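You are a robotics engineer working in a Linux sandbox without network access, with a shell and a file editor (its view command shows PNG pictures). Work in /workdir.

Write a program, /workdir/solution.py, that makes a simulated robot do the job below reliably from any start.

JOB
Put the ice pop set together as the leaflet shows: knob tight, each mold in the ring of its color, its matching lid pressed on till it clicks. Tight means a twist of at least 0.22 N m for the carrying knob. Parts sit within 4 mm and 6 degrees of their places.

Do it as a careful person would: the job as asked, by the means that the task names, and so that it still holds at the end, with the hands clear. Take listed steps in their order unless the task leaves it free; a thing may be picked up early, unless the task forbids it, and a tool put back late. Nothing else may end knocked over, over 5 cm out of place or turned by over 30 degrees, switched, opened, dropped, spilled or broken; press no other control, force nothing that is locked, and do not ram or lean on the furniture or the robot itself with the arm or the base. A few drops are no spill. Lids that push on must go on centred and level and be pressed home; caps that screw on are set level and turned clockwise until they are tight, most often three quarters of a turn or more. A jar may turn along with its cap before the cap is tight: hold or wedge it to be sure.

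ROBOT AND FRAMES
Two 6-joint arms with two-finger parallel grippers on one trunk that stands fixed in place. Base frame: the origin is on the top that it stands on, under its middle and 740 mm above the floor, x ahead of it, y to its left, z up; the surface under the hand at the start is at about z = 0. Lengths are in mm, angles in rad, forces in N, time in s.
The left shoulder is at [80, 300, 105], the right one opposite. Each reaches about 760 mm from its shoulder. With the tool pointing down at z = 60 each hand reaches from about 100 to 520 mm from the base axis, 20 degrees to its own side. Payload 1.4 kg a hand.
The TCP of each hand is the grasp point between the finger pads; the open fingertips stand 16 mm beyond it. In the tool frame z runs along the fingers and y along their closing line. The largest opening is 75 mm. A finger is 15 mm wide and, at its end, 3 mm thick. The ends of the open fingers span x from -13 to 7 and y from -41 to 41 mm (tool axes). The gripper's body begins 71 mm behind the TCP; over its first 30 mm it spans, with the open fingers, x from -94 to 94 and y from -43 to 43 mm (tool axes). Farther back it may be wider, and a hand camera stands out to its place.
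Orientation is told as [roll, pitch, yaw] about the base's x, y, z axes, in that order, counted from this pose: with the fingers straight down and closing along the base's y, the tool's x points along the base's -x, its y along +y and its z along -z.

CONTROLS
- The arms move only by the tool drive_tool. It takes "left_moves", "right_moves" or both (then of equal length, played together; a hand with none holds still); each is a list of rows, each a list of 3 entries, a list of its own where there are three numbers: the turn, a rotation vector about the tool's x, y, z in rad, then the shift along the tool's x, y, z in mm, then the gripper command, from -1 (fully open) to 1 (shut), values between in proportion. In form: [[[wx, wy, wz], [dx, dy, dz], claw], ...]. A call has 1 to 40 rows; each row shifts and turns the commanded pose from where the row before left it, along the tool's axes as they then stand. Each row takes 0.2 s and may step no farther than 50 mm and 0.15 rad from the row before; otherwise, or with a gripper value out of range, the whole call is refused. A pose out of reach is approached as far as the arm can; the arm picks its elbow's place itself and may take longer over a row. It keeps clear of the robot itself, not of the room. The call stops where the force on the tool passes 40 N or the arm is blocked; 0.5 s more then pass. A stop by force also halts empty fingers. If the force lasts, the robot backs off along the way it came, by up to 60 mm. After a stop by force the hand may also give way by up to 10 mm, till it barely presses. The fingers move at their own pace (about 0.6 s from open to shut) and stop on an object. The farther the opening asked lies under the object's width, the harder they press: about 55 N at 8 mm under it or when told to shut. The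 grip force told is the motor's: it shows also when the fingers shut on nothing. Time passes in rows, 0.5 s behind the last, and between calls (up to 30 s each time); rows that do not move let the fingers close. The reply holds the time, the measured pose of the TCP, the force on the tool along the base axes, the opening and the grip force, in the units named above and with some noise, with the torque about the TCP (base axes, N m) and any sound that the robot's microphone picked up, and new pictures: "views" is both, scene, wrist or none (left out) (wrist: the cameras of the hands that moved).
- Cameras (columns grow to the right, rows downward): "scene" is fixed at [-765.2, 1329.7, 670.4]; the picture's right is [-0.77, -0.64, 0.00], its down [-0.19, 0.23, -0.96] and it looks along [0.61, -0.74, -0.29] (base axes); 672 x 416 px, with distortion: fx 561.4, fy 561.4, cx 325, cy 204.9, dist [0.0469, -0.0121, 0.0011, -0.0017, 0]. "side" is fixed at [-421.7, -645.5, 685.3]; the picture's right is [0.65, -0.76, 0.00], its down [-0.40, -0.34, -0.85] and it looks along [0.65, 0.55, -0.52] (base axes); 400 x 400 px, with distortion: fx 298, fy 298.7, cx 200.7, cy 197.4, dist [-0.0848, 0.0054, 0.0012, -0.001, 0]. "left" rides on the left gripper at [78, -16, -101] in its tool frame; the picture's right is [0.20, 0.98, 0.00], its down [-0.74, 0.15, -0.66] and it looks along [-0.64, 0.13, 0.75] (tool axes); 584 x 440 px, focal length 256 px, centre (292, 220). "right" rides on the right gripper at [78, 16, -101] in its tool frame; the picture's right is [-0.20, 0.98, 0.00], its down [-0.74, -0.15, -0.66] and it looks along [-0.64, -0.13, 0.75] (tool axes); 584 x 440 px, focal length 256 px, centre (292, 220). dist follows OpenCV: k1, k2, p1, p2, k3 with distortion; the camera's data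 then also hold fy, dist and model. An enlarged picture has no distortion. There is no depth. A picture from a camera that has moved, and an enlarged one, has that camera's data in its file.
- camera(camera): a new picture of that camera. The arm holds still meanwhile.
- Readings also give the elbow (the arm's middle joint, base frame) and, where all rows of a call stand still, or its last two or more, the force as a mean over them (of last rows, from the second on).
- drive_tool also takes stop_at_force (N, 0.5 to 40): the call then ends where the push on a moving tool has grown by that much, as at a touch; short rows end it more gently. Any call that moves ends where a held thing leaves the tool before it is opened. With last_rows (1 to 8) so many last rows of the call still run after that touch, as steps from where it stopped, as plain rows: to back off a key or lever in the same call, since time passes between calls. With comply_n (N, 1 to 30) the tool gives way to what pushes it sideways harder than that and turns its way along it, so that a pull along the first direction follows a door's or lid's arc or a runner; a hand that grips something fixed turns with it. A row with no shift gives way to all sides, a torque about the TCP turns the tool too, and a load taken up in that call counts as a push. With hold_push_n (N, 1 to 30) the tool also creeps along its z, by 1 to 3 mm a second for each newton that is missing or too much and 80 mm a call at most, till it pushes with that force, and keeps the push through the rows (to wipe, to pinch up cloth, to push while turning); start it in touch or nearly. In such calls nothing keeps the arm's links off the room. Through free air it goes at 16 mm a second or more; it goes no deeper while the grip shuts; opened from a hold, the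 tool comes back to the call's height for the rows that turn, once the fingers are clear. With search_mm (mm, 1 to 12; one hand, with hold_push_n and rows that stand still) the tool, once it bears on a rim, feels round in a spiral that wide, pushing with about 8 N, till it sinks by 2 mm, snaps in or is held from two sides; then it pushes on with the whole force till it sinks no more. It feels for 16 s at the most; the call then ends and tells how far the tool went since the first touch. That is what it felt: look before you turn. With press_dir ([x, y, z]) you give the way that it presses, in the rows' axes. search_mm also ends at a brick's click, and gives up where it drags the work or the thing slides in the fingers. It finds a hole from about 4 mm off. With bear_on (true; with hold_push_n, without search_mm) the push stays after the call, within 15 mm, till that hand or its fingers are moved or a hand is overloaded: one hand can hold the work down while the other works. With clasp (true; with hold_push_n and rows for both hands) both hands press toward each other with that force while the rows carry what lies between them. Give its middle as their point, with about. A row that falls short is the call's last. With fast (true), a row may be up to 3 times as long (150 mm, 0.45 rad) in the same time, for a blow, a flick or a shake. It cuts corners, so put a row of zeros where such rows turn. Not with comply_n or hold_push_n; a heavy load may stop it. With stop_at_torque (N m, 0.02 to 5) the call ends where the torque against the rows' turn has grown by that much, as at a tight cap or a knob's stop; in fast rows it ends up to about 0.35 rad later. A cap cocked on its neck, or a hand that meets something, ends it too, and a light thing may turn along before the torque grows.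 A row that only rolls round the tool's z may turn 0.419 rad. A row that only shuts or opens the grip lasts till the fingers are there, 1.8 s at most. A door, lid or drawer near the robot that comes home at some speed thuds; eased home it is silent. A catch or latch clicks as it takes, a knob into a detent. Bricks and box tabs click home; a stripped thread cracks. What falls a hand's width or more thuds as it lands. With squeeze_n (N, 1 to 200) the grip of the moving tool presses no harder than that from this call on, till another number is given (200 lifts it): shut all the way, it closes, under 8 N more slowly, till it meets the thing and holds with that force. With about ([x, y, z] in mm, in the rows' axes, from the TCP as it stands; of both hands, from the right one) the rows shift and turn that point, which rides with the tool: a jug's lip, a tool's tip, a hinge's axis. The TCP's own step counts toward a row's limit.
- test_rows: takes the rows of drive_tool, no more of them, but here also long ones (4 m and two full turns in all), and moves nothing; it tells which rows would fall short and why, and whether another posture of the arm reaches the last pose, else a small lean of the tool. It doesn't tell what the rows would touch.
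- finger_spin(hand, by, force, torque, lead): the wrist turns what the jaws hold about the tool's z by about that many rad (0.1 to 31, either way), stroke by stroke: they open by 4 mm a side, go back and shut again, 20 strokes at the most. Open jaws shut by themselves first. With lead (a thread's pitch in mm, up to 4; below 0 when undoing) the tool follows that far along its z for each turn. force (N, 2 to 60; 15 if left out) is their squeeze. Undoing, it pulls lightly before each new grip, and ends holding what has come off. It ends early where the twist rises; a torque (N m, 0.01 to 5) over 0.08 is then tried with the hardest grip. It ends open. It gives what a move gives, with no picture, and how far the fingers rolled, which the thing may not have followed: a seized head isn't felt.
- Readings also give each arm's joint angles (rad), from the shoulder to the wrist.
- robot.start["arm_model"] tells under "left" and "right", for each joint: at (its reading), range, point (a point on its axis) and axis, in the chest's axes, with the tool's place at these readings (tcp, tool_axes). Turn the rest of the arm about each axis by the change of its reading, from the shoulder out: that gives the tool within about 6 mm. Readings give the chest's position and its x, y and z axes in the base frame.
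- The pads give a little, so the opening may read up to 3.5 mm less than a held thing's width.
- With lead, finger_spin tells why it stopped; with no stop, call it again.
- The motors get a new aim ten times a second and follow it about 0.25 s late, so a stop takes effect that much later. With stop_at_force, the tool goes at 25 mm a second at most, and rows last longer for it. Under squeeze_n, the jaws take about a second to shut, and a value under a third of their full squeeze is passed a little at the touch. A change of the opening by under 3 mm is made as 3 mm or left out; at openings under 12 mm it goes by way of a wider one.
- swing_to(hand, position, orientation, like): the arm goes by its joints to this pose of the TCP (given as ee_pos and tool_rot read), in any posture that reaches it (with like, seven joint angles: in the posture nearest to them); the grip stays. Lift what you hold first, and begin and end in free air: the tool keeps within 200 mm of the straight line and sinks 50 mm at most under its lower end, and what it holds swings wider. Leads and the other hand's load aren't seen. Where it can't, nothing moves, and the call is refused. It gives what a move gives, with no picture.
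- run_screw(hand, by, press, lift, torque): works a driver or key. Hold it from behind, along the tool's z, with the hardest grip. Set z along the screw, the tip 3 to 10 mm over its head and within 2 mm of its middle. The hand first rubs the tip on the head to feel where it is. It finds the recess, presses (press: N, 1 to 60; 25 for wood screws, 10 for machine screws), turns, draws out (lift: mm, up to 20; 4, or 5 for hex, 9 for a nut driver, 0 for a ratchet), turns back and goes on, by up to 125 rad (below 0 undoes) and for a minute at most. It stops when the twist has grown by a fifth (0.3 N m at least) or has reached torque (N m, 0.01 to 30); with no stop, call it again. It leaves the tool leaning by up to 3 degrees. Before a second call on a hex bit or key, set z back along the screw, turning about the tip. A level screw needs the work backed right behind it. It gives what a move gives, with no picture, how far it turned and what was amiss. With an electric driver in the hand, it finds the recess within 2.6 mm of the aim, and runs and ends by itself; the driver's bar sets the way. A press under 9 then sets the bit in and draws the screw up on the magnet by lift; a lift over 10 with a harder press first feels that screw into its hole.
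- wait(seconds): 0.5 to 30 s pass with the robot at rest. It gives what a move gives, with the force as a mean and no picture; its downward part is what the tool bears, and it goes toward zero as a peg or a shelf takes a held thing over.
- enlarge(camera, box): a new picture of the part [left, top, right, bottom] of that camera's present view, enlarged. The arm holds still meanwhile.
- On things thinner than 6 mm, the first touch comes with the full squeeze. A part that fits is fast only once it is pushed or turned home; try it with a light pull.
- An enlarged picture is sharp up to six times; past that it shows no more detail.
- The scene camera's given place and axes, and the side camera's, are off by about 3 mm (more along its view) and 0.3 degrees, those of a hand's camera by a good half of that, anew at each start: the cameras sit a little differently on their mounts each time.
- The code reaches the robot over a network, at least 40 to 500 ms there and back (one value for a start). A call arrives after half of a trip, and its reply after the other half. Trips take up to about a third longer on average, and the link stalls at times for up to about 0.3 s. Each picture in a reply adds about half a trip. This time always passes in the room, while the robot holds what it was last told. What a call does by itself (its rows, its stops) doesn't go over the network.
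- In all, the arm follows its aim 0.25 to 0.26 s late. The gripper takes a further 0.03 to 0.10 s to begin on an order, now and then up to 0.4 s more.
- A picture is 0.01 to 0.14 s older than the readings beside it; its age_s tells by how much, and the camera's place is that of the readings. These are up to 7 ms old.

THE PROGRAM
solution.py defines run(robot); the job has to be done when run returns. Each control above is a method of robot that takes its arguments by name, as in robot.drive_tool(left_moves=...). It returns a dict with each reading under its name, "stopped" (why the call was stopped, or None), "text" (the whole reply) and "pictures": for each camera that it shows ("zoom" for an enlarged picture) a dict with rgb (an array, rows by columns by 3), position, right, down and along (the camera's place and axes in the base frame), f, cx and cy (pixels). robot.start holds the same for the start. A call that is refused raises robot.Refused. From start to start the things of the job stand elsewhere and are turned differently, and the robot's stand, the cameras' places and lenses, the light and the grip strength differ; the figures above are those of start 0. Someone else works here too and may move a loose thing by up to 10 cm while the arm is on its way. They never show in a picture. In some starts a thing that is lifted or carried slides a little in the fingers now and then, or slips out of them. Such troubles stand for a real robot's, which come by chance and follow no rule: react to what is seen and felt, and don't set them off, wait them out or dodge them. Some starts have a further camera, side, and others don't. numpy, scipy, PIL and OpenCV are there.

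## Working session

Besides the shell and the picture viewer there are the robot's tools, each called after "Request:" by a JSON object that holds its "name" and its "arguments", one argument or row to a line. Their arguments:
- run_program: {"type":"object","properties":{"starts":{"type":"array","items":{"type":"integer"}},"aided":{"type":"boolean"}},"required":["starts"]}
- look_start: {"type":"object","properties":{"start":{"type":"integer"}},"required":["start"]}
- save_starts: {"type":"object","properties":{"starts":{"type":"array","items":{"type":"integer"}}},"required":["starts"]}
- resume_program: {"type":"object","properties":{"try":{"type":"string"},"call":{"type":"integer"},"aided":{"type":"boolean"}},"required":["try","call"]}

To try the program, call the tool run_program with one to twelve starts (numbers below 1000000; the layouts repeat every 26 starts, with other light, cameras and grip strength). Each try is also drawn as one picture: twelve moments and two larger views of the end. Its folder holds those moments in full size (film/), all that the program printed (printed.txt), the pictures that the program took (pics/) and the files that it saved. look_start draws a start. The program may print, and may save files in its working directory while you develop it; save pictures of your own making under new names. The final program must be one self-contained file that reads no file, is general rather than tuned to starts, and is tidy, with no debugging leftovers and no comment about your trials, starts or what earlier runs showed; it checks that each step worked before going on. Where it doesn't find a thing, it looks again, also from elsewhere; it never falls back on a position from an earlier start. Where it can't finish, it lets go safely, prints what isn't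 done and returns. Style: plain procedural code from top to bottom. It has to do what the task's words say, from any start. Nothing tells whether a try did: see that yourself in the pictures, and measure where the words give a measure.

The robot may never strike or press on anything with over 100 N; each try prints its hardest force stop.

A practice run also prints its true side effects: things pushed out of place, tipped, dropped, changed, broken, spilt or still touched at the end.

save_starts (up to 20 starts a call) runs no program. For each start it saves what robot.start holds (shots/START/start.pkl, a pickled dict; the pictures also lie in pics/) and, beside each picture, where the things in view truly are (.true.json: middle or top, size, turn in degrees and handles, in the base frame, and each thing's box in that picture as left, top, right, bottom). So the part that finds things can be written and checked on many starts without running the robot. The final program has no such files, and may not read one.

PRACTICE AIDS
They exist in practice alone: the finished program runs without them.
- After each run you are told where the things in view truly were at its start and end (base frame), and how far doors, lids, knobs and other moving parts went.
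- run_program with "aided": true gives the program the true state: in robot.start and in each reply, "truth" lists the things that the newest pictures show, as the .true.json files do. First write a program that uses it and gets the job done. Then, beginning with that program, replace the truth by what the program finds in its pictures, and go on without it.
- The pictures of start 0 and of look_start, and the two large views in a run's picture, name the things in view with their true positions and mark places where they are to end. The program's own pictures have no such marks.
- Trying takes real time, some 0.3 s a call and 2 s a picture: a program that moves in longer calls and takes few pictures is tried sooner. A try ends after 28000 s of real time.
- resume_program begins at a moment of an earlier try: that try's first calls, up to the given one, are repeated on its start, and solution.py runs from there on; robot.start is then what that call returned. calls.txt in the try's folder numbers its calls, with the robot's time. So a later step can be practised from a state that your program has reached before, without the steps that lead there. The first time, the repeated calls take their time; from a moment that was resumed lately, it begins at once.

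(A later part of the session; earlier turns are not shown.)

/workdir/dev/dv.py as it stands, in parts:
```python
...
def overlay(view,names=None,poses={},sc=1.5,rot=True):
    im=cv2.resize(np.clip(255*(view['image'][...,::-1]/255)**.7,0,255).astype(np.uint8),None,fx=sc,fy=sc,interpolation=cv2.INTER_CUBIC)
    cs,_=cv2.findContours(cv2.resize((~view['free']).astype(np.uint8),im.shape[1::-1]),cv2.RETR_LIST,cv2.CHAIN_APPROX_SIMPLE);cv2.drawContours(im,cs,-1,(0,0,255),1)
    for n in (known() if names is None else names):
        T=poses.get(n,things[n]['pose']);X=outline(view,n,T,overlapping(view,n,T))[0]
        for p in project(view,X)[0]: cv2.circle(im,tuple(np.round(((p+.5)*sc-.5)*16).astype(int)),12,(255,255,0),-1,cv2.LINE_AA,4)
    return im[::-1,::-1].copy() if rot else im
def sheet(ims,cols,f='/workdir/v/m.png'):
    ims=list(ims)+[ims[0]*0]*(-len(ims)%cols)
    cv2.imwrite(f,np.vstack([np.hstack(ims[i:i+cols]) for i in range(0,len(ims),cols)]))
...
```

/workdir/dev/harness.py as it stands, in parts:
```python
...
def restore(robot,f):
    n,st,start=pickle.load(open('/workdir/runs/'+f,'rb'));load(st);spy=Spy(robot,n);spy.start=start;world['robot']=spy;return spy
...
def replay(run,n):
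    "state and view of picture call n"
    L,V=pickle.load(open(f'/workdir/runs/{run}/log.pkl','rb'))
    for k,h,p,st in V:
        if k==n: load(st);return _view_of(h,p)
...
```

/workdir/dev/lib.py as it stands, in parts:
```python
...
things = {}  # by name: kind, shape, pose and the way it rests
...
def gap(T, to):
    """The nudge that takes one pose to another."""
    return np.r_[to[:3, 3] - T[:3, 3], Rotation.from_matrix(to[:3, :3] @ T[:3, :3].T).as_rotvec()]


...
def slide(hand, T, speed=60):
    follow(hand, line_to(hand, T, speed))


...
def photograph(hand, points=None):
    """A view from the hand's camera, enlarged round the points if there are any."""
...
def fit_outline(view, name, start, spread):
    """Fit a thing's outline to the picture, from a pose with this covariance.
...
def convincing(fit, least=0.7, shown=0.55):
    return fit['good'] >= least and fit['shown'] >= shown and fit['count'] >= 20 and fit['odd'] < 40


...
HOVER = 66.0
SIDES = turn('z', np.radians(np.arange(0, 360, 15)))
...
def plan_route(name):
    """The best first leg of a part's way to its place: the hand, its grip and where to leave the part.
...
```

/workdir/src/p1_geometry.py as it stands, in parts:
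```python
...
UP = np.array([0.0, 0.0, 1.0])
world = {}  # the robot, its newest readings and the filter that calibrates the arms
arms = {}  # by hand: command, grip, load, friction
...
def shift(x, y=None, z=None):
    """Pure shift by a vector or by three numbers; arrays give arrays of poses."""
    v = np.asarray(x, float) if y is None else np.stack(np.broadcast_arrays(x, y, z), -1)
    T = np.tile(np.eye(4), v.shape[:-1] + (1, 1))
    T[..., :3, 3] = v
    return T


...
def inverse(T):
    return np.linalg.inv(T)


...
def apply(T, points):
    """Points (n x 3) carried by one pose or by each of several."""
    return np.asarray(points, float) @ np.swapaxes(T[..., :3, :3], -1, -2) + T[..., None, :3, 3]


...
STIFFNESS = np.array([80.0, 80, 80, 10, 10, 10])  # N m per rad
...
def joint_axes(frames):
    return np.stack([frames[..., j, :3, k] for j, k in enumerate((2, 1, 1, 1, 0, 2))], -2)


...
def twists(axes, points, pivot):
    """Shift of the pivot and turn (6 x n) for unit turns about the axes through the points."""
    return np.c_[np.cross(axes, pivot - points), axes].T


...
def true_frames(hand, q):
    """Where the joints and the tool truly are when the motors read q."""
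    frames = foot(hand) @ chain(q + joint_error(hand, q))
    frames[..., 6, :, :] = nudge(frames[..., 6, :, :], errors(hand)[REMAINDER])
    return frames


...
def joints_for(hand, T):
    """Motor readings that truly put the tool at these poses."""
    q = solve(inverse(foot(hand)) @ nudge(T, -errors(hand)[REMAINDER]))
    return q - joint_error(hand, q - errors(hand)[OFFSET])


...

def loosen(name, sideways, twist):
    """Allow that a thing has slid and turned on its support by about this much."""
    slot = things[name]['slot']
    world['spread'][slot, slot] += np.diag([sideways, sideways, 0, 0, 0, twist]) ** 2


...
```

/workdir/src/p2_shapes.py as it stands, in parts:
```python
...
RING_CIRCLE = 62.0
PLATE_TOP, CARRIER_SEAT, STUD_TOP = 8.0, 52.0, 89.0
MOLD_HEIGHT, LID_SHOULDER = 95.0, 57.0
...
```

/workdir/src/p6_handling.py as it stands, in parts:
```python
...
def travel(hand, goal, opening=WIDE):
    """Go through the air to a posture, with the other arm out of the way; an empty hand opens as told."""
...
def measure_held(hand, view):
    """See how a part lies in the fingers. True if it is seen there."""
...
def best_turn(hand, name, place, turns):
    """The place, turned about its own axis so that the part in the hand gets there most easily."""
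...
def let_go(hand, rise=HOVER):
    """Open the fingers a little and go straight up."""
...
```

```bash
cd /workdir && cat src/p5_planning.py src/p6_handling.py
```

```text
# ---------------------------------------------------------------- room to move

AMPLE = 25.0  # more clearance than this makes no difference


def gripper_balls(hand, opening):
    """Balls (x, y, z, r) that fill the gripper, in tool axes."""
    balls = []
    for z in (14.5, 9, 2, -6, -15, -25, -36, -48, -60):
        x0, x1, thick = (np.interp(-z, -FINGER[:, 0], FINGER[:, k]) for k in (1, 2, 3))
        count = int((x1 - x0 - thick) / max(7, 0.7 * thick)) + 2
        balls += [(x, side * (opening + thick) / 2, z, thick / 2) for side in (1, -1)
                  for x in np.linspace(x0 + thick / 2, x1 - thick / 2, count)]
    balls += [(x, y, -81, 19) for x in (-80, -57, -34, -11) for y in (-28, 0, 28)]
    balls += [(-44, 0, z, 33) for z in (-110, -140, -170)]
    camera = apply(arms[hand]['mount'], [(0, 0, -14)])[0]
    stalk = np.linspace(camera, (-15, 0, camera[2]), 6)[1:]
    return np.vstack([balls, np.r_[camera, 22], np.c_[stalk, np.full(5, 9)]])


def part_balls(kind):
    """Balls that fill a part, in its own axes."""
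    balls = []
    for r, z0, z1 in DRUMS[kind]:
        size = min(r, (z1 - z0) / 2)
        for z in np.linspace(z0 + size, z1 - size, int((z1 - z0 - size) / max(size, 8)) + 1):
            for ring in np.arange(r - size, -1, -22):
                balls += [(*point, size) for point in circle(ring, z, int(ring / 2.2) + 1)]
    return np.array(balls)


def link_balls(frames):
    """Middles and radii of balls that fill the forearm and the wrist."""
    elbow, wrist = frames[..., 2, None, :3, 3], frames[..., 3, None, :3, 3]
    forearm = elbow + np.linspace(0, 1, 6)[:, None] * (wrist - elbow)
    return np.concatenate([forearm, apply(frames[..., 4, :, :], [(50, 0, 0)])], -2), np.full(7, 42.0)


def robot_balls(hand):
    """Balls that fill what the arm must keep off of the robot: the pole, the feet and the other arm."""
    other = HANDS[1 - HANDS.index(hand)]
    frames = true_frames(other, arms[other]['stays'])
    links, sizes = link_balls(frames)
    gripper = gripper_balls(other, 40)
    gripper = gripper[(gripper[:, 3] > 6) | (gripper[:, 2] > 14)]
    pole = [(0, 0, 10, 52), (0, 0, 55, 42)] + [(-0.38 * z, 0, 70 + z, 26) for z in range(20, 500, 25)]
    feet = [(*arm['foot'][:2, 3], z, 48) for arm in arms.values() for z in (15, 60, 105)]
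    upper = np.linspace(frames[1, :3, 3], frames[2, :3, 3], 6)
    return np.vstack([pole, feet, np.c_[links, sizes], np.c_[upper, np.full(6, 42)],
                      np.c_[apply(frames[6], gripper[:, :3]), gripper[:, 3]]])


def distance_to(kind, points):
    """Distance from a thing to points given in its own axes; negative inside."""
    if kind in BOXES:
        beyond = np.maximum(BOXES[kind][0] - points, points - BOXES[kind][1])
        return np.linalg.norm(np.maximum(beyond, 0), axis=-1) + np.minimum(beyond.max(-1), 0)
    radial, z, distances = np.hypot(points[..., 0], points[..., 1]), points[..., 2], []
    for r, z0, z1 in DRUMS[kind]:
        out, over = radial - r, np.maximum(z0 - z, z - z1)
        distances.append(np.hypot(np.maximum(out, 0), np.maximum(over, 0)) + np.minimum(np.maximum(out, over), 0))
    return np.min(distances, axis=0)


def room_round(points, sizes, names):
    """Distance from each ball to the nearest of the named things, up to AMPLE."""
    room = np.full(points.shape[:-1], AMPLE)
    sizes = np.broadcast_to(sizes, room.shape)
    for name in names:
        span = hull_points(name)
        middle, half = (span.max(0) + span.min(0)) / 2, np.ptp(span, axis=0) / 2 + AMPLE
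        near = np.abs(points[..., 1] - middle[1]) < half[1] + sizes
        near[near] = (np.abs(points[near] - middle) < half + sizes[near, None]).all(-1)
        local = apply(inverse(things[name]['pose']), points[near])
        room[near] = np.minimum(room[near], distance_to(things[name]['kind'], local) - sizes[near])
    return room


def widen_bounds():
    """There may be a wall just beyond the things, so the arms stay within their span."""
    points = np.vstack([hull_points(name) for name in known()] + [world['bounds']])
    world['bounds'] = np.array([points.min(0), points.max(0)])


def clearance(hand, q, opening, ignore=(), load=None):
    """For each posture, the least distance to things, robot and walls, and the height over the table.

    A load is the name of a part and its pose in the tool's axes.
    """
    frames = true_frames(hand, q)
    balls = gripper_balls(hand, opening)
    if load:
        part = part_balls(things[load[0]]['kind'])
        balls = np.vstack([balls, np.c_[apply(load[1], part[:, :3]), part[:, 3]]])
    links, sizes = link_balls(frames)
    points = np.concatenate([apply(frames[:, 6], balls[:, :3]), links], 1)
    sizes = np.r_[balls[:, 3], sizes]
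    room = room_round(points, sizes, known(*ignore))
    low, high = world['bounds']
    inside = np.minimum(np.minimum(points[..., 1] - low[1], high[1] - points[..., 1]), high[0] - points[..., 0])
    room = np.minimum(room, inside + 55 - sizes).min(1)

    coarse = (sizes > 8) | (np.arange(len(sizes)) % 4 == 0)
    some, fixed = points[:, coarse], robot_balls(hand)
    square = (some ** 2).sum(-1)[..., None] + (fixed[:, :3] ** 2).sum(-1) - 2 * some @ fixed[:, :3].T
    apart = (np.sqrt(np.abs(square)) - fixed[:, 3]).min(-1) - sizes[coarse]
    room = np.minimum(room, apart.min(1) - 6)
    for k in (1, 2):  # the hand against its own upper arm and the first part of its forearm
        start = frames[:, k, None, :3, 3]
        link = (frames[:, k + 1, None, :3, 3] - start) * (1.0 if k == 1 else 0.6)
        offset = points[:, :len(balls)] - start
        share = np.clip((offset * link).sum(-1) / (link ** 2).sum(-1), 0, 1)
        apart = np.linalg.norm(offset - share[..., None] * link, axis=-1) - balls[:, 3] - 42
        room = np.minimum(room, apart.min(1))
    return room, (points[..., 2] - sizes).min(1)


# ---------------------------------------------------------------- ways through the air

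CRUISE = 115.0  # over any loose thing, seen or not


def posture(yaw, lean, pitch, roll=0.0):
    """Joint angles with the hand held high, pitched outward by the given angle."""
    return np.array([yaw, lean, np.pi - 1.48 - pitch - lean, 1.48, 0.0, roll])


def load_of(hand):
    name = arms[hand]['holds']
    return (name, things[name]['held']) if name else None


def find_way(hand, goal, opening):
    """Postures that lead clear of everything from the present one to the goal."""
    start, load = arms[hand]['q'], load_of(hand)
    ends = np.array([start, goal])

    def measure(q):
        return clearance(hand, q, opening, load[:1] if load else (), load)

    end_room, end_height = measure(ends)
    end_points = true_tool(hand, ends)[:, :3, 3]

    def length(a, b):
        return np.sqrt((((a - b) * (400, 400, 350, 220, 200, 130)) ** 2).sum(-1))

    def free(a, b, margin, cruise):
        q = np.linspace(a, b, int(length(a, b) / 14) + 3)
        room, height = measure(q)
        away = true_tool(hand, q)[:, None, :3, 3] - end_points
        need = np.minimum((end_room + 0.2 * np.linalg.norm(away, axis=-1)).min(1) - 3, margin)
        floor = np.minimum((end_height + np.linalg.norm(away[..., :2], axis=-1)).min(1) - 20, cruise)
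        return (room >= need).all() and (height >= floor).all()

    def raised(q, count):
        """The posture itself, then others above and nearer than it."""
        up = random.uniform(0.1, 0.6, (count, 1))
        step = up * ((-1, 0, 0) + random.uniform((0, -0.7, -0.7), (0.5, 1.0, 0.7), (count, 3)))
        more = np.c_[q[0] + random.normal(0, 0.06, count), q[1:4] + step, q[4:] * random.uniform(0, 1.5, (count, 1)).clip(0, 1)]
        return np.vstack([q, np.clip(more, LOWER + 0.05, UPPER - 0.05), posture(q[0], -0.2, 0.5), posture(q[0], -0.5, 0.5)])

    random = np.random.default_rng(0)
    for margin, cruise, count in ((18, CRUISE, 0), (18, CRUISE, 14), (10, CRUISE, 25), (5, 40, 40)):
        if count == 0:
            if free(start, goal, margin, cruise):
                return [goal]
            continue
        outs = [q for q in raised(start, count) if free(start, q, margin, cruise)]
        ins = [q for q in raised(goal, count) if free(q, goal, margin, cruise)]
        ways = [[a, b] for a in outs for b in ins]
        ways.sort(key=lambda way: length(start, way[0]) + length(*way) + length(way[1], goal))
        for a, b in ways[:15] + ways[15::max(1, len(ways) // 25)]:
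            if free(a, b, margin, cruise):
                return [q for q in (a, b) if length(q, start) > 1 and length(q, goal) > 1] + [goal]
    raise Trouble(f'the {hand} arm finds no clear way')


# ---------------------------------------------------------------- grips and routes

# For each kind: the width that is gripped, the height of the grip on its axis,
# the height that the fingertips must keep above, and the squeeze (N).
GRIPS = {'carrier': (38, 0, 7.5, 30), 'knob': (27.4, 47, 0, 30), 'mold': (39, 78, 0, 14), 'lid': (15.5, 79, 63.5, 30)}
PAD = np.array([-3.0, 0.0, 4.0])  # the point between the pads that a part's axis passes through
PLAY = 20.0  # how much wider than a part the fingers open
HOVER = 66.0
SIDES = turn('z', np.radians(np.arange(0, 360, 15)))
NEVER = 1e3


def grips_of(kind):
    """Tool poses in a part's axes that close across it, leaning more or less, and how awkward each is."""
    width, height, floor, _ = GRIPS[kind]
    lean = np.radians(np.arange(-120, 121, 7.5))
    height = np.maximum(height, floor + 12 * np.cos(lean) + np.maximum(10 * np.sin(lean), -5 * np.sin(lean)))
    grips = shift(0, 0, height) @ turn('y', -lean) @ DOWN @ shift(-PAD)
    balls = gripper_balls('left', width + 6)
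    clear = (distance_to(kind, apply(grips, balls[:, :3])) - balls[:, 3]).min(1) > 1.5
    return grips[clear], 0.3 * np.abs(lean[clear] - 0.3)


def station_costs(hand, name, places, grips, least=0.06):
    """How awkward it is to take or leave a part at each place with each grip, from straight above."""
    kind = things[name]['kind']
    tools = (places[:, None] @ grips).reshape(-1, 4, 4)
    index = np.flatnonzero((tools[:, 2, 2] < -0.2) & (np.abs(tools[:, 2, 1]) < 0.55))
    cost = 2 * tools[index, 2, 1] ** 2
    spare, room = np.ones(len(index)), np.full(len(index), AMPLE)
    for lift, check in ((HOVER, False), (0, True), (14, True), (35, True), (HOVER, True)):
        raised = shift(0, 0, lift) @ tools[index]
        q = joints_for(hand, raised)
        spare = np.minimum(spare, slack(q))
        keep = spare > least
        if check and keep.any():
            opening = WIDE if lift == HOVER else GRIPS[kind][0] + PLAY
            around, height = clearance(hand, q[keep], opening, [name])
            balls = gripper_balls(hand, opening)
            local = apply(inverse(places)[index[keep] // len(grips)] @ raised[keep], balls[:, :3])
            own = (distance_to(kind, local) - balls[:, 3]).min(1)
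            room[keep] = np.min([room[keep], around, 3 * height, 10 * own], axis=0)
            keep &= room > 2.5
        if lift == 0:
            cost = cost + 0.15 * (q[:, 4] ** 2 + 0.5 * q[:, 5] ** 2) + 0.4 * np.maximum(q[:, 1] - 0.5, 0)
        index, cost, spare, room = index[keep], cost[keep], spare[keep], room[keep]
    costs = np.full(len(tools), NEVER)
    costs[index] = cost + 2 * (1 - room / AMPLE) ** 3 + 6 * np.maximum(0.18 - spare, 0)
    return costs.reshape(len(places), len(grips))


def goal_of(name):
    """Where a part belongs on the stand."""
    thing, stand = things[name], things['stand']['pose']
    if thing['kind'] == 'mold':
        return stand @ ring_place(thing['paint']) @ shift(0, 0, PLATE_TOP)
    if thing['kind'] == 'lid':
        return things[name.replace('lid', 'mold')]['pose'] @ shift(0, 0, MOLD_HEIGHT - LID_SHOULDER)
    return stand @ shift(0, 0, CARRIER_SEAT + (18 if name == 'knob' else 0))


def spare_places(name):
    """Resting poses on free spots of the table where a part can be set down and taken anew."""
    kind = things[name]['kind']
    size = 90 if kind == 'carrier' else 22 if kind == 'mold' else 45
    low, high = world['bounds']
    spots = np.column_stack(grid(np.arange(70 + size, 520, 20), np.arange(low[1] + 80, high[1] - 80, 20), [12]))
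    room = np.min([distance_to(things[other]['kind'], apply(inverse(things[other]['pose']), spots))
                   for other in known(name)] + [np.linalg.norm(spots[:, None] - robot_balls('left')[:28, :3], axis=-1).min(1) - 55], 0)
    worth = np.where(room > size + 10, np.minimum(room - size, 70) - 0.1 * np.abs(spots[:, 1]), -np.inf)
    rests = [rest_pose(0, 0, 0)] if kind != 'lid' else []
    if kind in ('lid', 'knob'):
        height, tilt, _ = RESTS[kind][0]
        rests += [turn('z', yaw) @ shift(-GRIPS[kind][1] * 0.6, 0, 0) @ rest_pose(height, tilt, 0)
                  for yaw in np.radians(np.arange(0, 360, 30))]
    places = []
    while worth.max() > -np.inf and len(places) < 10 * len(rests):
        spot = spots[worth.argmax()]
        places += [shift(spot[0], spot[1], 0) @ rest for rest in rests]
        worth[np.linalg.norm(spots - spot, axis=1) < 75] = -np.inf
    return np.array(places).reshape(-1, 4, 4)


def plan_route(name):
    """The best first leg of a part's way to its place: the hand, its grip and where to leave the part.

    The last is None if the part can go straight to the stand.
    """
    kind = things[name]['kind']
    leans, awkward = grips_of(kind)
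    grips = (SIDES @ leans[:, None]).reshape(-1, 4, 4)

    def costs_at(places):
        costs = [station_costs(hand, name, places, grips) for hand in HANDS]
        return np.stack(costs, 1).reshape(len(places), 2, len(leans), len(SIDES))

    take, leave = costs_at(np.array([things[name]['pose'], goal_of(name)]))
    if kind == 'carrier':  # it fits only every sixth of a turn
        leave = np.stack([leave[..., k % 4::4].min(-1) for k in range(len(SIDES))], -1)
    else:
        leave = leave.min(-1, keepdims=True)
    leave = leave + (awkward + np.where(leans[:, 2, 2] > -0.55, NEVER, 0))[:, None]
    total, via = take + leave, None
    if total.min() > 2.0:
        places = spare_places(name)
        rest = costs_at(places).min(-1)
        onward = (rest + leave.min(-1)).min((1, 2), initial=NEVER)
        farther = (rest + (rest + onward[:, None, None]).min(0, initial=NEVER)).min((1, 2), initial=NEVER)
        drop = rest + np.minimum(onward, farther + 2)[:, None, None] + 1.5
        detour = take + drop.min(0, initial=NEVER)[..., None]
        if detour.min() < total.min():
            total, via = detour, places[drop.argmin(0)]
    if total.min() >= NEVER:
        raise Trouble(f'no hand can take the {name} to its place')
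    k, lean, side = np.unravel_index(total.argmin(), total.shape)
    return HANDS[k], SIDES[side] @ leans[lean], None if via is None else via[k, lean], total.min()


# ---------------------------------------------------------------- looking round

# Postures (yaw, lean, pitch, roll) of the left arm for looking; the right arm's are their mirror images.
FIRST_LOOKS = [(0, -0.25, 0.13, 1.3), (0, 0.05, 0.38, 0.6), (0, -0.25, 0.13, 0), (-0.45, 0.05, 0.38, 0),
               (-0.75, -0.25, 0.13, 0), (-1.35, -0.25, 0.13, 0)]


def look_posture(hand, yaw, lean, pitch, roll):
    side = 1 if hand == 'left' else -1
    return posture(side * yaw, lean, pitch, side * roll)


def travel(hand, goal, opening=WIDE):
    """Go through the air to a posture, with the other arm out of the way; an empty hand opens as told."""
    arm, other = arms[hand], HANDS[1 - HANDS.index(hand)]
    if np.abs(arms[other]['q'] - arms[other]['stays']).max() > 0.1 and goal is not PARKED:
        travel(other, PARKED, 0)
    if arm['adrift']:
        resync(hand)
    way = find_way(hand, goal, arm['opening'] if arm['holds'] else max(opening, arm['opening']))
    if not arm['holds']:
        arm['claw'] = 1 - 2 * opening / WIDE
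    follow(hand, path_through(hand, way))


def study(view, names):
    """Check the named things in a view and look for those not known yet."""
    forget_remainder(view['hand'], view['q'])
    view['pose'] = camera_pose(view)
    for name in [name for name in names if things[name]['pose'] is not None]:
        there = confirm(view, name)
        things[name]['votes'] += {True: 1, False: -1, None: 0}[there]
        if things[name]['votes'] <= 0:
            things[name]['pose'] = None
    for name in [name for name in names if things[name]['pose'] is None]:
        things[name]['votes'] = int(discover(view, name))


def survey():
    """Raise the arms and look the table over; both arms keep within their own width of its middle."""
    for hand, arm in arms.items():
        slide(hand, shift(0, 0, 20) @ true_tool(hand))
        follow(hand, path_through(hand, [posture(arm['q'][0], 0.05, 0.5), PARKED]))
        resync(hand)
    views = []
    for hand, arm in arms.items():
        arm['claw'] = 1.0
        for look in FIRST_LOOKS:
            follow(hand, path_through(hand, [look_posture(hand, *look)]))
            views.append(photograph(hand))
        follow(hand, path_through(hand, [PARKED]))
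    for view in views:
        study(view, ['stand', 'holder'])
    for view in views:
        study(view, list(things))
    doubtful = [name for name, thing in things.items() if thing['votes'] < 3]
    for view in views:
        study(view, doubtful)
    widen_bounds()


# ---------------------------------------------------------------- taking and leaving parts

def measure_held(hand, view):
    """See how a part lies in the fingers. True if it is seen there."""
    name, tool = arms[hand]['holds'], true_tool(hand)
    thing, axes = things[name], tool[:3, :3]
    for slid, swung in ((0, 0), (-9, 0), (9, 0), (0, 0.25), (0, -0.25), (-18, 0), (0, 0.5), (0, -0.5)):
        start = tool @ turn('y', swung) @ thing['held'] @ shift(0, 0, slid)
        play = np.c_[np.r_[axes, np.zeros((3, 3))], twists(axes.T, tool[:3, 3], start[:3, 3])]
        play = play * (4, 2, 4, 0.04, 0.12, 0.04)
        fit = fit_outline(view, name, start, play @ play.T)
        if convincing(fit, 0.7, 0.2):
            thing['held'] = inverse(tool) @ fit['pose']
            carry_along(hand)
            return True
    return False


def pick_up(hand, name, grip):
    """Take a part from straight above and lift it. True if it is then in the fingers."""
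    thing, arm = things[name], arms[hand]
    width, _, _, squeeze = GRIPS[thing['kind']]
    travel(hand, joints_for(hand, shift(0, 0, HOVER) @ thing['pose'] @ grip))
    loosen(name, 2, 0.04)
    if not confirm(photograph(hand), name):
        return False
    target = thing['pose'] @ grip
    arm['claw'] = 1 - 2 * (width + PLAY) / WIDE
    slide(hand, shift(0, 0, HOVER - 5) @ target, 15)
    slide(hand, shift(0, 0, 3) @ target, 50)
    settle(hand, target, 1.5, 3)
    set_grip(hand, 0, squeeze_n=squeeze)
    held = inverse(true_tool(hand)) @ thing['pose']
    held[1, 3] -= apply(held, [inverse(inverse(grip))[:3, 3] * (0, 0, 1)])[0, 1]
    assume(name, thing['pose'], np.zeros(6))
    arm['holds'], thing['held'] = name, held
    slide(hand, shift(0, 0, HOVER) @ target, 70)
    return measure_held(hand, photograph(hand, hull_points(name)))


def best_turn(hand, name, place, turns):
    """The place, turned about its own axis so that the part in the hand gets there most easily."""
    places = place @ turns
    costs = station_costs(hand, name, places, inverse(things[name]['held'])[None], 0.02)[:, 0]
    if costs.min() >= NEVER:
        raise Trouble(f'the {name} lies so in the fingers that it can\'t be put in its place')
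    return turns[costs.argmin()]


def let_go(hand, rise=HOVER):
    """Open the fingers a little and go straight up."""
    arm = arms[hand]
    name, arm['holds'] = arm['holds'], None
    assume(name, things[name]['pose'], np.array([2, 2, 1, 0.02, 0.02, 0.05]))
    set_grip(hand, GRIPS[things[name]['kind']][0] + PLAY)
    slide(hand, shift(0, 0, rise) @ true_tool(hand), 70)
```

```bash
cd /workdir && cat dev/harness.py dev/dv.py dev/build.py solution.py
```

```text
"""development only: logs, checkpoints"""
import sys,pickle,time,os;sys.path.insert(0,'/workdir/dev')
import lib
from dv import *
LOG=[];VIEWS=[]
class Spy:
    def __init__(s,robot,n=0): s.r=robot;s.start=robot.start;s.Refused=robot.Refused;s.n=n;s.clock=0;s.last=None
    def __getattr__(s,k):
        f=getattr(s.r,k)
        def call(**a):
            s.n+=1;r=f(**a);s.clock=r.get('clock',s.clock)
            if 'clock' in r: s.last=r
            LOG.append((s.n,k,a,{x:v for x,v in r.items() if x!='pictures'},{h:dict(command=arms[h]['command'],lead=arms[h]['lead'].copy()) for h in arms}))
            ex=[l for l in r.get('text','').split('\n') if l and not re.match(r'(left|right)[_ ]|clock|chest|picture',l)]
            if r.get('stopped') or (ex and k not in('camera','enlarge')): print('   #',s.n,k,r.get('stopped'),ex)
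            return r
        return call
def state(): return pickle.dumps(({k:v for k,v in world.items() if k!='robot'},arms,things))
def checkpoint(tag):
    r=world['robot'];st={k:v for k,v in r.start.items()}
    pickle.dump((r.n,state(),st),open(f'ck_{tag}.pkl','wb'));print('== checkpoint',tag,'call',r.n,'clock',r.clock)
def load(st):
    w,a,t=pickle.loads(st);world.update(w);arms.clear();arms.update(a);things.clear();things.update(t)
    for th in things.values(): th['faces']=faces_of(th['kind'],th['paint'])
def restore(robot,f):
    n,st,start=pickle.load(open('/workdir/runs/'+f,'rb'));load(st);spy=Spy(robot,n);spy.start=start;world['robot']=spy;return spy
_view_of=lib.view_of
def view_of_(hand,p):
    v=_view_of(hand,p);VIEWS.append((getattr(world['robot'],'n',0),hand,p,state()));return v
lib.view_of=view_of_
def dump(): pickle.dump((LOG,VIEWS),open('log.pkl','wb'))
def replay(run,n):
    "state and view of picture call n"
    L,V=pickle.load(open(f'/workdir/runs/{run}/log.pkl','rb'))
    for k,h,p,st in V:
        if k==n: load(st);return _view_of(h,p)
def rel(name,goal): d=gap(goal,things[name]['pose']);return f'{d[:3]} tilt {np.degrees(angle_between(goal[:3,2],things[name]["pose"][:3,2])):.1f}'
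import sys,pickle,time,re;sys.path.insert(0,'/workdir/dev')
import lib
from lib import *
np.set_printoptions(precision=2,suppress=True,linewidth=200)
class Fake:
    def __init__(s,start): s.start=start
def true_name(n): return {'stand':'ice pop stand','holder':'lid holder','leaflet':'ice pop leaflet','carrier':'mold carrier','knob':'carrying knob'}.get(n) or n.replace(' ',' ice pop ')
MID={'stand':44.5,'holder':29,'leaflet':161,'carrier':9,'knob':30,'mold':47.5,'lid':48}
def centre(n,pose=None): return apply(things[n]['pose'] if pose is None else pose,[[0,0,MID[things[n]['kind']]]])[0]
def overlay(view,names=None,poses={},sc=1.5,rot=True):
    im=cv2.resize(np.clip(255*(view['image'][...,::-1]/255)**.7,0,255).astype(np.uint8),None,fx=sc,fy=sc,interpolation=cv2.INTER_CUBIC)
    cs,_=cv2.findContours(cv2.resize((~view['free']).astype(np.uint8),im.shape[1::-1]),cv2.RETR_LIST,cv2.CHAIN_APPROX_SIMPLE);cv2.drawContours(im,cs,-1,(0,0,255),1)
    for n in (known() if names is None else names):
        T=poses.get(n,things[n]['pose']);X=outline(view,n,T,overlapping(view,n,T))[0]
        for p in project(view,X)[0]: cv2.circle(im,tuple(np.round(((p+.5)*sc-.5)*16).astype(int)),12,(255,255,0),-1,cv2.LINE_AA,4)
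    return im[::-1,::-1].copy() if rot else im
def sheet(ims,cols,f='/workdir/v/m.png'):
    ims=list(ims)+[ims[0]*0]*(-len(ims)%cols)
    cv2.imwrite(f,np.vstack([np.hstack(ims[i:i+cols]) for i in range(0,len(ims),cols)]))
def compare(s):
    sys.path.insert(0,'/workdir');import os;d=os.getcwd();os.chdir('/workdir')
    from showtruth import truth
    T=truth(s);os.chdir(d)
    for n in things:
        t=T.get(true_name(n))
        if things[n]['pose'] is None: print('  MISSING',n,t and t['centre']);continue
        P=things[n]['pose'];print(f'  {n:12s}',centre(n),'err',t and centre(n)-t['centre'],'tilt %.1f'%np.degrees(np.arccos(P[2,2])),t and t['tilt'],'sd',np.sqrt(np.diag(world['spread'])[things[n]['slot']])[:2])
import glob
src=''.join(open(f).read() for f in sorted(glob.glob('/workdir/src/p*.py')))
open('/workdir/dev/lib.py','w').write(src.rstrip()+'\n')
import sys; sys.path.insert(0,'/workdir/dev')
from harness import *
def run(robot):
  try:
    robot=Spy(robot);wake_up(robot);survey()
    for n in things: print(n,things[n]['votes'],things[n]['pose'] is not None and centre(n))
    checkpoint('survey')
    name='carrier';h,G,via,c=plan_route(name);print(h,G,c)
    print(pick_up(h,name,G),arms[h]['opening'],things[name]['held']@G)
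    checkpoint('picked')
    tn=best_turn(h,name,goal_of(name),SIDES[::4])
    tool=lambda up:shift(0,0,up)@goal_of(name)@tn@inverse(things[name]['held'])
    travel(h,joints_for(h,tool(50)))
    for k in range(2):
        v=photograph(h,np.vstack([hull_points('stand'),hull_points(name)]));print(confirm(v,'stand'),measure_held(h,v),things[name]['held']@G)
        for j in range(5):
            print(' miss',gap(true_tool(h),tool(50))*[1,1,1,57,57,57],(arms[h]['command']-arms[h]['q'])*1e3,(joints_for(h,tool(50))-arms[h]['q'])*1e3);slide(h,tool(50),15)
    checkpoint('hover')
    for up in (24,20,14,8,2,-3,-8,-13):
        slide(h,tool(up),25);print(up,rel(name,goal_of(name)),arms[h]['force'])
        if up in(20,-13): v=photograph(h,hull_points(name));print(measure_held(h,v),rel(name,goal_of(name)))
    checkpoint('down')
  finally: dump()
```

View /workdir/start0/pics/000_scene.png

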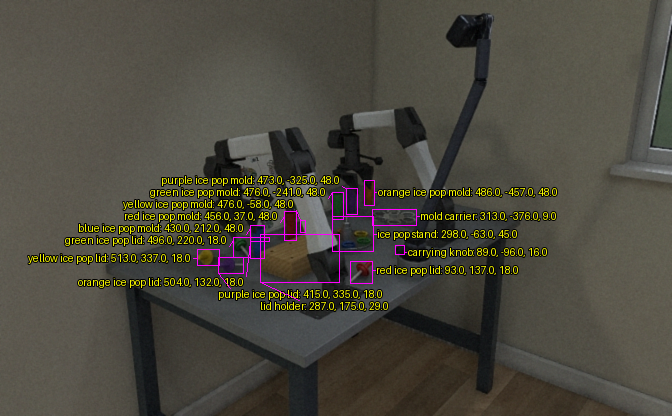

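```bash
cd /workdir && cat runs/012_start12/printed.txt | tail -60; ls runs/012_start12 runs/012_start12/pics; cat showtruth.py; python showtruth.py 12 | head -40
```

```text
stand 14 [348.01 -70.72  46.58]
holder 13 [288.51 174.81  29.17]
leaflet 6 [625.17 -77.31 141.  ]
carrier 4 [ 256.31 -299.91    9.25]
knob 2 [ 158.52 -490.29   15.56]
red mold 6 [440.4  367.95  47.21]
orange mold 4 [ 567.2  -475.96   47.07]
yellow mold 7 [484.73 205.23  47.4 ]
green mold 4 [ 437.05 -495.9    47.19]
blue mold 3 [159.    27.84  47.31]
purple mold 3 [ 325.4  -474.17   47.21]
red lid 6 [398.76 233.44  17.58]
orange lid 4 [149.69 139.52  18.05]
yellow lid 3 [160.17 -94.64  17.93]
green lid 4 [259.35 378.24  17.74]
blue lid 4 [ 61.87 121.41  18.19]
purple lid 5 [435.02  75.    17.78]
== checkpoint survey call 32 clock 50.9
right [[-0.48  0.87  0.13 -1.97]
 [ 0.84  0.5  -0.22  3.41]
 [-0.26  0.   -0.97 24.77]
 [ 0.    0.    0.    1.  ]] 0.3749406322356307
False 38.7 [[ 1.   -0.01 -0.   -1.37]
 [ 0.01  1.    0.    0.03]
 [ 0.   -0.    1.   -0.97]
 [ 0.    0.    0.    1.  ]]
== checkpoint picked call 40 clock 70.0
True True [[ 1.   -0.   -0.   -1.31]
 [ 0.    1.    0.   -0.04]
 [ 0.   -0.    1.   -1.56]
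 [ 0.    0.    0.    1.  ]]
 miss [ 0.52  1.75  0.03  0.07  0.16 -0.39] [-3.43 13.84  2.75 -8.92  6.03  1.22] [  1.65   7.49 -10.01   4.38   0.44  -8.82]
 miss [ 2.27 -0.31  1.39  0.23 -0.49 -0.22] [  4.07   8.46 -11.46   2.72   3.81  -4.43] [-3.5  -2.4  -1.76 -5.11 -2.23  0.17]
 miss [-1.19  0.6   0.81  0.01  0.11  0.26] [ -2.67  -5.76 -12.81  -5.32  -0.93  -2.87] [ 2.66 -0.87 -2.23  4.4   1.83  1.56]
 miss [ 1.   -0.62 -0.76  0.03 -0.02 -0.26] [ 4.48 -4.93 -8.59  1.93  5.03  4.24] [-3.09  0.83  1.99 -3.34 -0.23 -1.52]
 miss [-0.1   0.31 -0.15 -0.12 -0.1   0.15] [-1.88 -4.63  6.01 -8.08  2.49 -3.33] [ 2.12  0.31  0.18 -0.56 -2.54  1.19]
True True [[ 1.   -0.   -0.   -1.26]
 [ 0.    1.    0.   -0.02]
 [ 0.   -0.    1.   -1.75]
 [ 0.    0.    0.    1.  ]]
 miss [-0.33 -0.33 -0.1  -0.01  0.18 -0.29] [ 4.29 -4.9   7.15 -6.66 -2.27  1.41] [-1.03  0.67 -0.69  2.82  0.79 -4.43]
 miss [ 1.37  1.34  2.6   0.31 -0.28 -0.08] [-3.   -3.75 -4.22  6.74 -1.4  -6.2 ] [ -0.06   1.15 -11.37   3.14   0.88  -1.68]
 miss [ 0.18  0.82  0.9   0.3  -0.27  0.15] [-2.1   5.53 -7.31 -0.04  0.17 -4.08] [ 0.9  -4.14  2.28 -5.21  1.57  1.28]
 miss [-0.01  0.63  0.7   0.12 -0.18  0.12] [-0.62 -7.43  6.04 -9.71  5.17  6.37] [ 1.48 -2.1   0.21 -1.91 -0.09  0.61]
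 miss [ 0.68 -0.68  2.7   0.13 -0.18 -0.11] [ 2.95 -9.13 -0.84 -2.93  5.08  7.01] [-2.55 -2.75 -6.88  5.83 -0.08  0.64]
== checkpoint hover call 53 clock 85.7
24 [-0.13  0.36 24.  ] tilt 0.1 [ 0.5  1.3 -0.3]
20 [-1.34 -0.32 16.87] tilt 0.3 [ 0.4  0.3 -0.8]
True [-1.26 -0.39 16.74] tilt 0.3
14 [ 0.77 -0.75 14.79] tilt 0.1 [0.1 1.1 0.4]
8 [-0.07 -0.13  8.  ] tilt 0.1 [ 2.1  1.8 -0.4]
2 [-0.62  0.46  2.42] tilt 0.1 [ 1.2 -0.2  1.1]
-3 [ 0.5  -0.78  0.73] tilt 0.1 [-0.9  1.3  4.4]
-8 [-0.39  0.46  0.53] tilt 0.2 [-0.5 -0.9  8.3]
-13 [ 0.24 -0.25  0.  ] tilt 0.6 [-2.  -1.2 12.5]
True [ 0.32 -0.34  0.19] tilt 0.1
== checkpoint down call 63 clock 96.1
runs/012_start12:
calls.txt
ck_down.pkl
ck_hover.pkl
ck_picked.pkl
ck_survey.pkl
film
film.png
log.pkl
pics
printed.txt
solution.py

runs/012_start12/pics:
000_left.json
000_left.png
000_right.json
000_right.png
000_scene.json
000_scene.png
000_side.json
000_side.png
010_left.json
010_left.png
013_left.json
013_left.png
015_left.json
015_left.png
017_left.json
017_left.png
020_left.json
020_left.png
022_left.json
022_left.png
026_right.json
026_right.png
029_right.json
029_right.png
031_right.json
031_right.png
033_right.json
033_right.png
036_right.json
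036_right.png
038_right.json
038_right.png
043_right.json
043_right.png
050_zoom.json
050_zoom.png
053_zoom.json
053_zoom.png
060_zoom.json
060_zoom.png
069_zoom.json
069_zoom.png
078_zoom.json
078_zoom.png
import json,glob,sys
def truth(s):
    T={}
    for f in glob.glob(f'shots/{s}/pics/*.true.json'):
        for t in json.load(open(f))['things']:
            T[t['name']]=t
    return T
if __name__=='__main__':
  for s in range(26):
    T=truth(s)
    print('--',s,len(T))
    for n,t in sorted(T.items()):
        print('  ',n,t['centre'],t['size'],t['yaw'],t['tilt'],{k:v for k,v in t.items() if k not in('name','centre','size','yaw','tilt','box','foot_top_z')})
-- 0 16
   blue ice pop lid [180.0, 163.0, 18.0] [47.0, 47.0, 96.0] -42.0 71 {}
   blue ice pop mold [430.0, 212.0, 48.0] [40.0, 38.0, 95.0] 3.0 0 {}
   carrying knob [89.0, -96.0, 16.0] [36.0, 36.0, 60.0] 57.0 94 {}
   green ice pop lid [496.0, 220.0, 18.0] [47.0, 47.0, 96.0] 140.0 71 {}
   green ice pop mold [476.0, -241.0, 48.0] [40.0, 38.0, 95.0] 121.0 0 {}
   ice pop stand [298.0, -63.0, 45.0] [180.0, 180.0, 89.0] -165.0 0 {}
   lid holder [287.0, 175.0, 29.0] [210.0, 124.0, 58.0] -90.0 0 {}
   mold carrier [313.0, -376.0, 9.0] [175.0, 156.0, 18.0] -176.0 0 {}
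   orange ice pop lid [504.0, 132.0, 18.0] [47.0, 47.0, 96.0] -108.0 71 {}
   orange ice pop mold [486.0, -457.0, 48.0] [40.0, 38.0, 95.0] 40.0 0 {}
   purple ice pop lid [415.0, 335.0, 18.0] [47.0, 47.0, 96.0] -114.0 71 {}
   purple ice pop mold [473.0, -325.0, 48.0] [40.0, 38.0, 95.0] 98.0 0 {}
   red ice pop lid [93.0, 137.0, 18.0] [47.0, 47.0, 96.0] 112.0 71 {}
   red ice pop mold [456.0, 37.0, 48.0] [40.0, 38.0, 95.0] -81.0 0 {}
   yellow ice pop lid [513.0, 337.0, 18.0] [47.0, 47.0, 96.0] -52.0 71 {}
   yellow ice pop mold [476.0, -58.0, 48.0] [40.0, 38.0, 95.0] 71.0 0 {}
-- 1 16
   blue ice pop lid [170.0, 439.0, 18.0] [47.0, 47.0, 96.0] 55.0 71 {}
   blue ice pop mold [279.0, 436.0, 48.0] [40.0, 38.0, 95.0] -165.0 0 {}
   carrying knob [350.0, -431.0, 16.0] [36.0, 36.0, 60.0] -28.0 94 {}
   green ice pop lid [174.0, -11.0, 18.0] [47.0, 47.0, 96.0] -103.0 71 {}
   green ice pop mold [498.0, -368.0, 48.0] [40.0, 38.0, 95.0] 10.0 0 {}
   ice pop stand [353.0, 33.0, 45.0] [180.0, 180.0, 89.0] -91.0 0 {}
   lid holder [287.0, 275.0, 29.0] [210.0, 124.0, 58.0] -90.0 0 {}
   mold carrier [343.0, -194.0, 9.0] [175.0, 156.0, 18.0] 119.0 0 {}
   orange ice pop lid [553.0, 306.0, 18.0] [47.0, 47.0, 96.0] 27.0 71 {}
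   orange ice pop mold [235.0, -356.0, 48.0] [40.0, 38.0, 95.0] 0.0 0 {}
   purple ice pop lid [461.0, 457.0, 18.0] [47.0, 47.0, 96.0] -29.0 71 {}
   purple ice pop mold [134.0, -136.0, 48.0] [40.0, 38.0, 95.0] 16.0 0 {}
   red ice pop lid [391.0, 324.0, 18.0] [47.0, 47.0, 96.0] 109.0 71 {}
   red ice pop mold [454.0, 171.0, 48.0] [40.0, 38.0, 95.0] -36.0 0 {}
   yellow ice pop lid [138.0, 109.0, 18.0] [47.0, 47.0, 96.0] -162.0 71 {}
   yellow ice pop mold [162.0, 205.0, 48.0] [40.0, 38.0, 95.0] -76.0 0 {}
-- 2 16
   blue ice pop lid [192.0, -64.0, 18.0] [47.0, 47.0, 96.0] -40.0 71 {}
   blue ice pop mold [445.0, 170.0, 48.0] [40.0, 38.0, 95.0] -44.0 0 {}
   carrying knob [212.0, -648.0, 16.0] [36.0, 36.0, 60.0] -127.0 94 {}
   green ice pop lid [423.0, 5.0, 18.0] [47.0, 47.0, 96.0] 173.0 71 {}
   green ice pop mold [385.0, -413.0, 48.0] [40.0, 38.0, 95.0] 48.0 0 {}Traceback (most recent call last):
  File "/workdir/showtruth.py", line 13, in <module>
    print('  ',n,t['centre'],t['size'],t['yaw'],t['tilt'],{k:v for k,v in t.items() if k not in('name','centre','size','yaw','tilt','box','foot_top_z')})
    ~~~~~^^^^^^^^^^^^^^^^^^^^^^^^^^^^^^^^^^^^^^^^^^^^^^^^^^^^^^^^^^^^^^^^^^^^^^^^^^^^^^^^^^^^^^^^^^^^^^^^^^^^^^^^^^^^^^^^^^^^^^^^^^^^^^^^^^^^^^^^^^^^^^^^
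BrokenPipeError: [Errno 32] Broken pipe
```

```bash
cd /workdir && python dev/build.py && cat > dev/t11.py <<'E'
from harness import *
v=replay('012_start12',40)
n='carrier';T=things[n]['pose']
fit=fit_outline(v,n,T,np.diag([3,3,3,.04,.04,.04])**2);print({k:x for k,x in fit.items() if k in('good','shown','count','odd')},gap(T,fit['pose']))
a=overlay(v,[n],sc=1.3)
v=replay('012_start12',63);b=overlay(v,[n,'stand'],sc=1.3)
sheet([a,b],2)
E
python dev/t11.py
```

```text
{'good': np.float64(0.6243243243243243), 'shown': 0.7855626326963907, 'count': np.int64(231), 'odd': np.float64(0.015419340411174952)} [ 0.03  0.08  0.17 -0.   -0.    0.  ]
```

View /workdir/v/m.png

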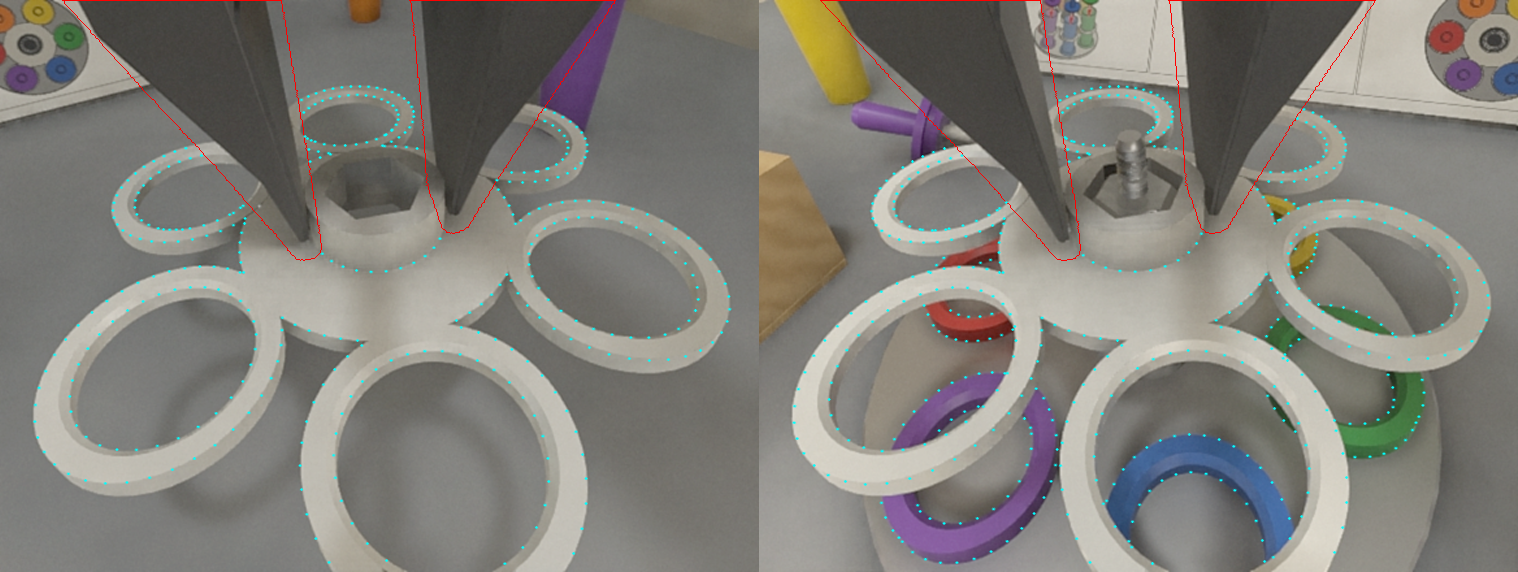

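```bash
cd /workdir && python - <<'E'
import re
def sub(f,a,b):
    s=open(f).read();assert a in s,(f,a);open(f,'w').write(s.replace(a,b))
sub('src/p2_shapes.py','PLATE_TOP, CARRIER_SEAT, STUD_TOP = 8.0, 52.0, 89.0','PLATE_TOP, CARRIER_SEAT, STUD_TOP = 10.0, 55.0, 89.0')
sub('src/p1_geometry.py','''def loosen(name, sideways, twist):
    """Allow that a thing has slid and turned on its support by about this much."""
    slot = things[name]['slot']
    world['spread'][slot, slot] += np.diag([sideways, sideways, 0, 0, 0, twist]) ** 2
''','''def loosen(names, sideways, twist):
    """Allow that things have slid together, and turned about the first, by about this much."""
    G = np.zeros((len(world['spread']), 3))
    for name in names:
        G[things[name]['slot']] = np.c_[np.eye(6)[:, :2] * sideways, twist * twists(
            UP[None], things[names[0]]['pose'][:3, 3], things[name]['pose'][:3, 3])]
    world['spread'] += G @ G.T
''')
sub('src/p6_handling.py',"loosen(name, 2, 0.04)","loosen([name], 2, 0.04)")
sub('src/p6_handling.py',"held[1, 3] -= apply(held, [inverse(inverse(grip))[:3, 3] * (0, 0, 1)])[0, 1]","held[1, 3] -= apply(held, [grip[2, 3] * UP])[0, 1]  # the fingers centre it")
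sub('src/p6_handling.py',"if convincing(fit, 0.7, 0.2):","if convincing(fit, 0.5 if name == 'carrier' else 0.65, 0.2):")
E
cat > src/p7_job.py <<'E'
# ---------------------------------------------------------------- fitting parts

def on_stand():
    return ['stand'] + [name for name, thing in things.items() if thing['placed']]


def tool_for(name, place, lift=0.0):
    """The tool's pose that has the held part this high over a place."""
    return shift(0, 0, lift) @ place @ inverse(things[name]['held'])


def bearing_down(hand, q, point, force):
    """How far the joints' commands must lie beyond a posture to press straight down at a point."""
    frames = true_frames(hand, q)
    levers = np.cross(joint_axes(frames), point - frames[..., :6, :3, 3])[..., 2]
    return -1e-3 * force * levers / STIFFNESS


def set_down(hand, name, place):
    place = place @ best_turn(hand, name, place, SIDES)
    travel(hand, joints_for(hand, tool_for(name, place, HOVER)))
    measure_held(hand, photograph(hand))
    slide(hand, tool_for(name, place, 8), 50)
    slide(hand, tool_for(name, place, -2), 15)
    let_go(hand)
E
python dev/build.py && cat > dev/t12.py <<'E'
from harness import *
class R: Refused=Exception;start=None
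restore(R(),'012_start12/ck_down.pkl')
things['stand']['pose']=things['stand']['pose']@shift(0,0,-2)
arms['right']['holds']=None;things['carrier']['placed']=True
t=time.time();h,G,via,c=plan_route('knob');print(h,G,via,c,time.time()-t)
print(things['knob']['pose'])
E
python dev/t12.py
```

```text
Traceback (most recent call last):
  File "/workdir/dev/t12.py", line 6, in <module>
    t=time.time();h,G,via,c=plan_route('knob');print(h,G,via,c,time.time()-t)
                            ~~~~~~~~~~^^^^^^^^
  File "/workdir/dev/lib.py", line 1180, in plan_route
    raise Trouble(f'no hand can take the {name} to its place')
lib.Trouble: no hand can take the knob to its place
```

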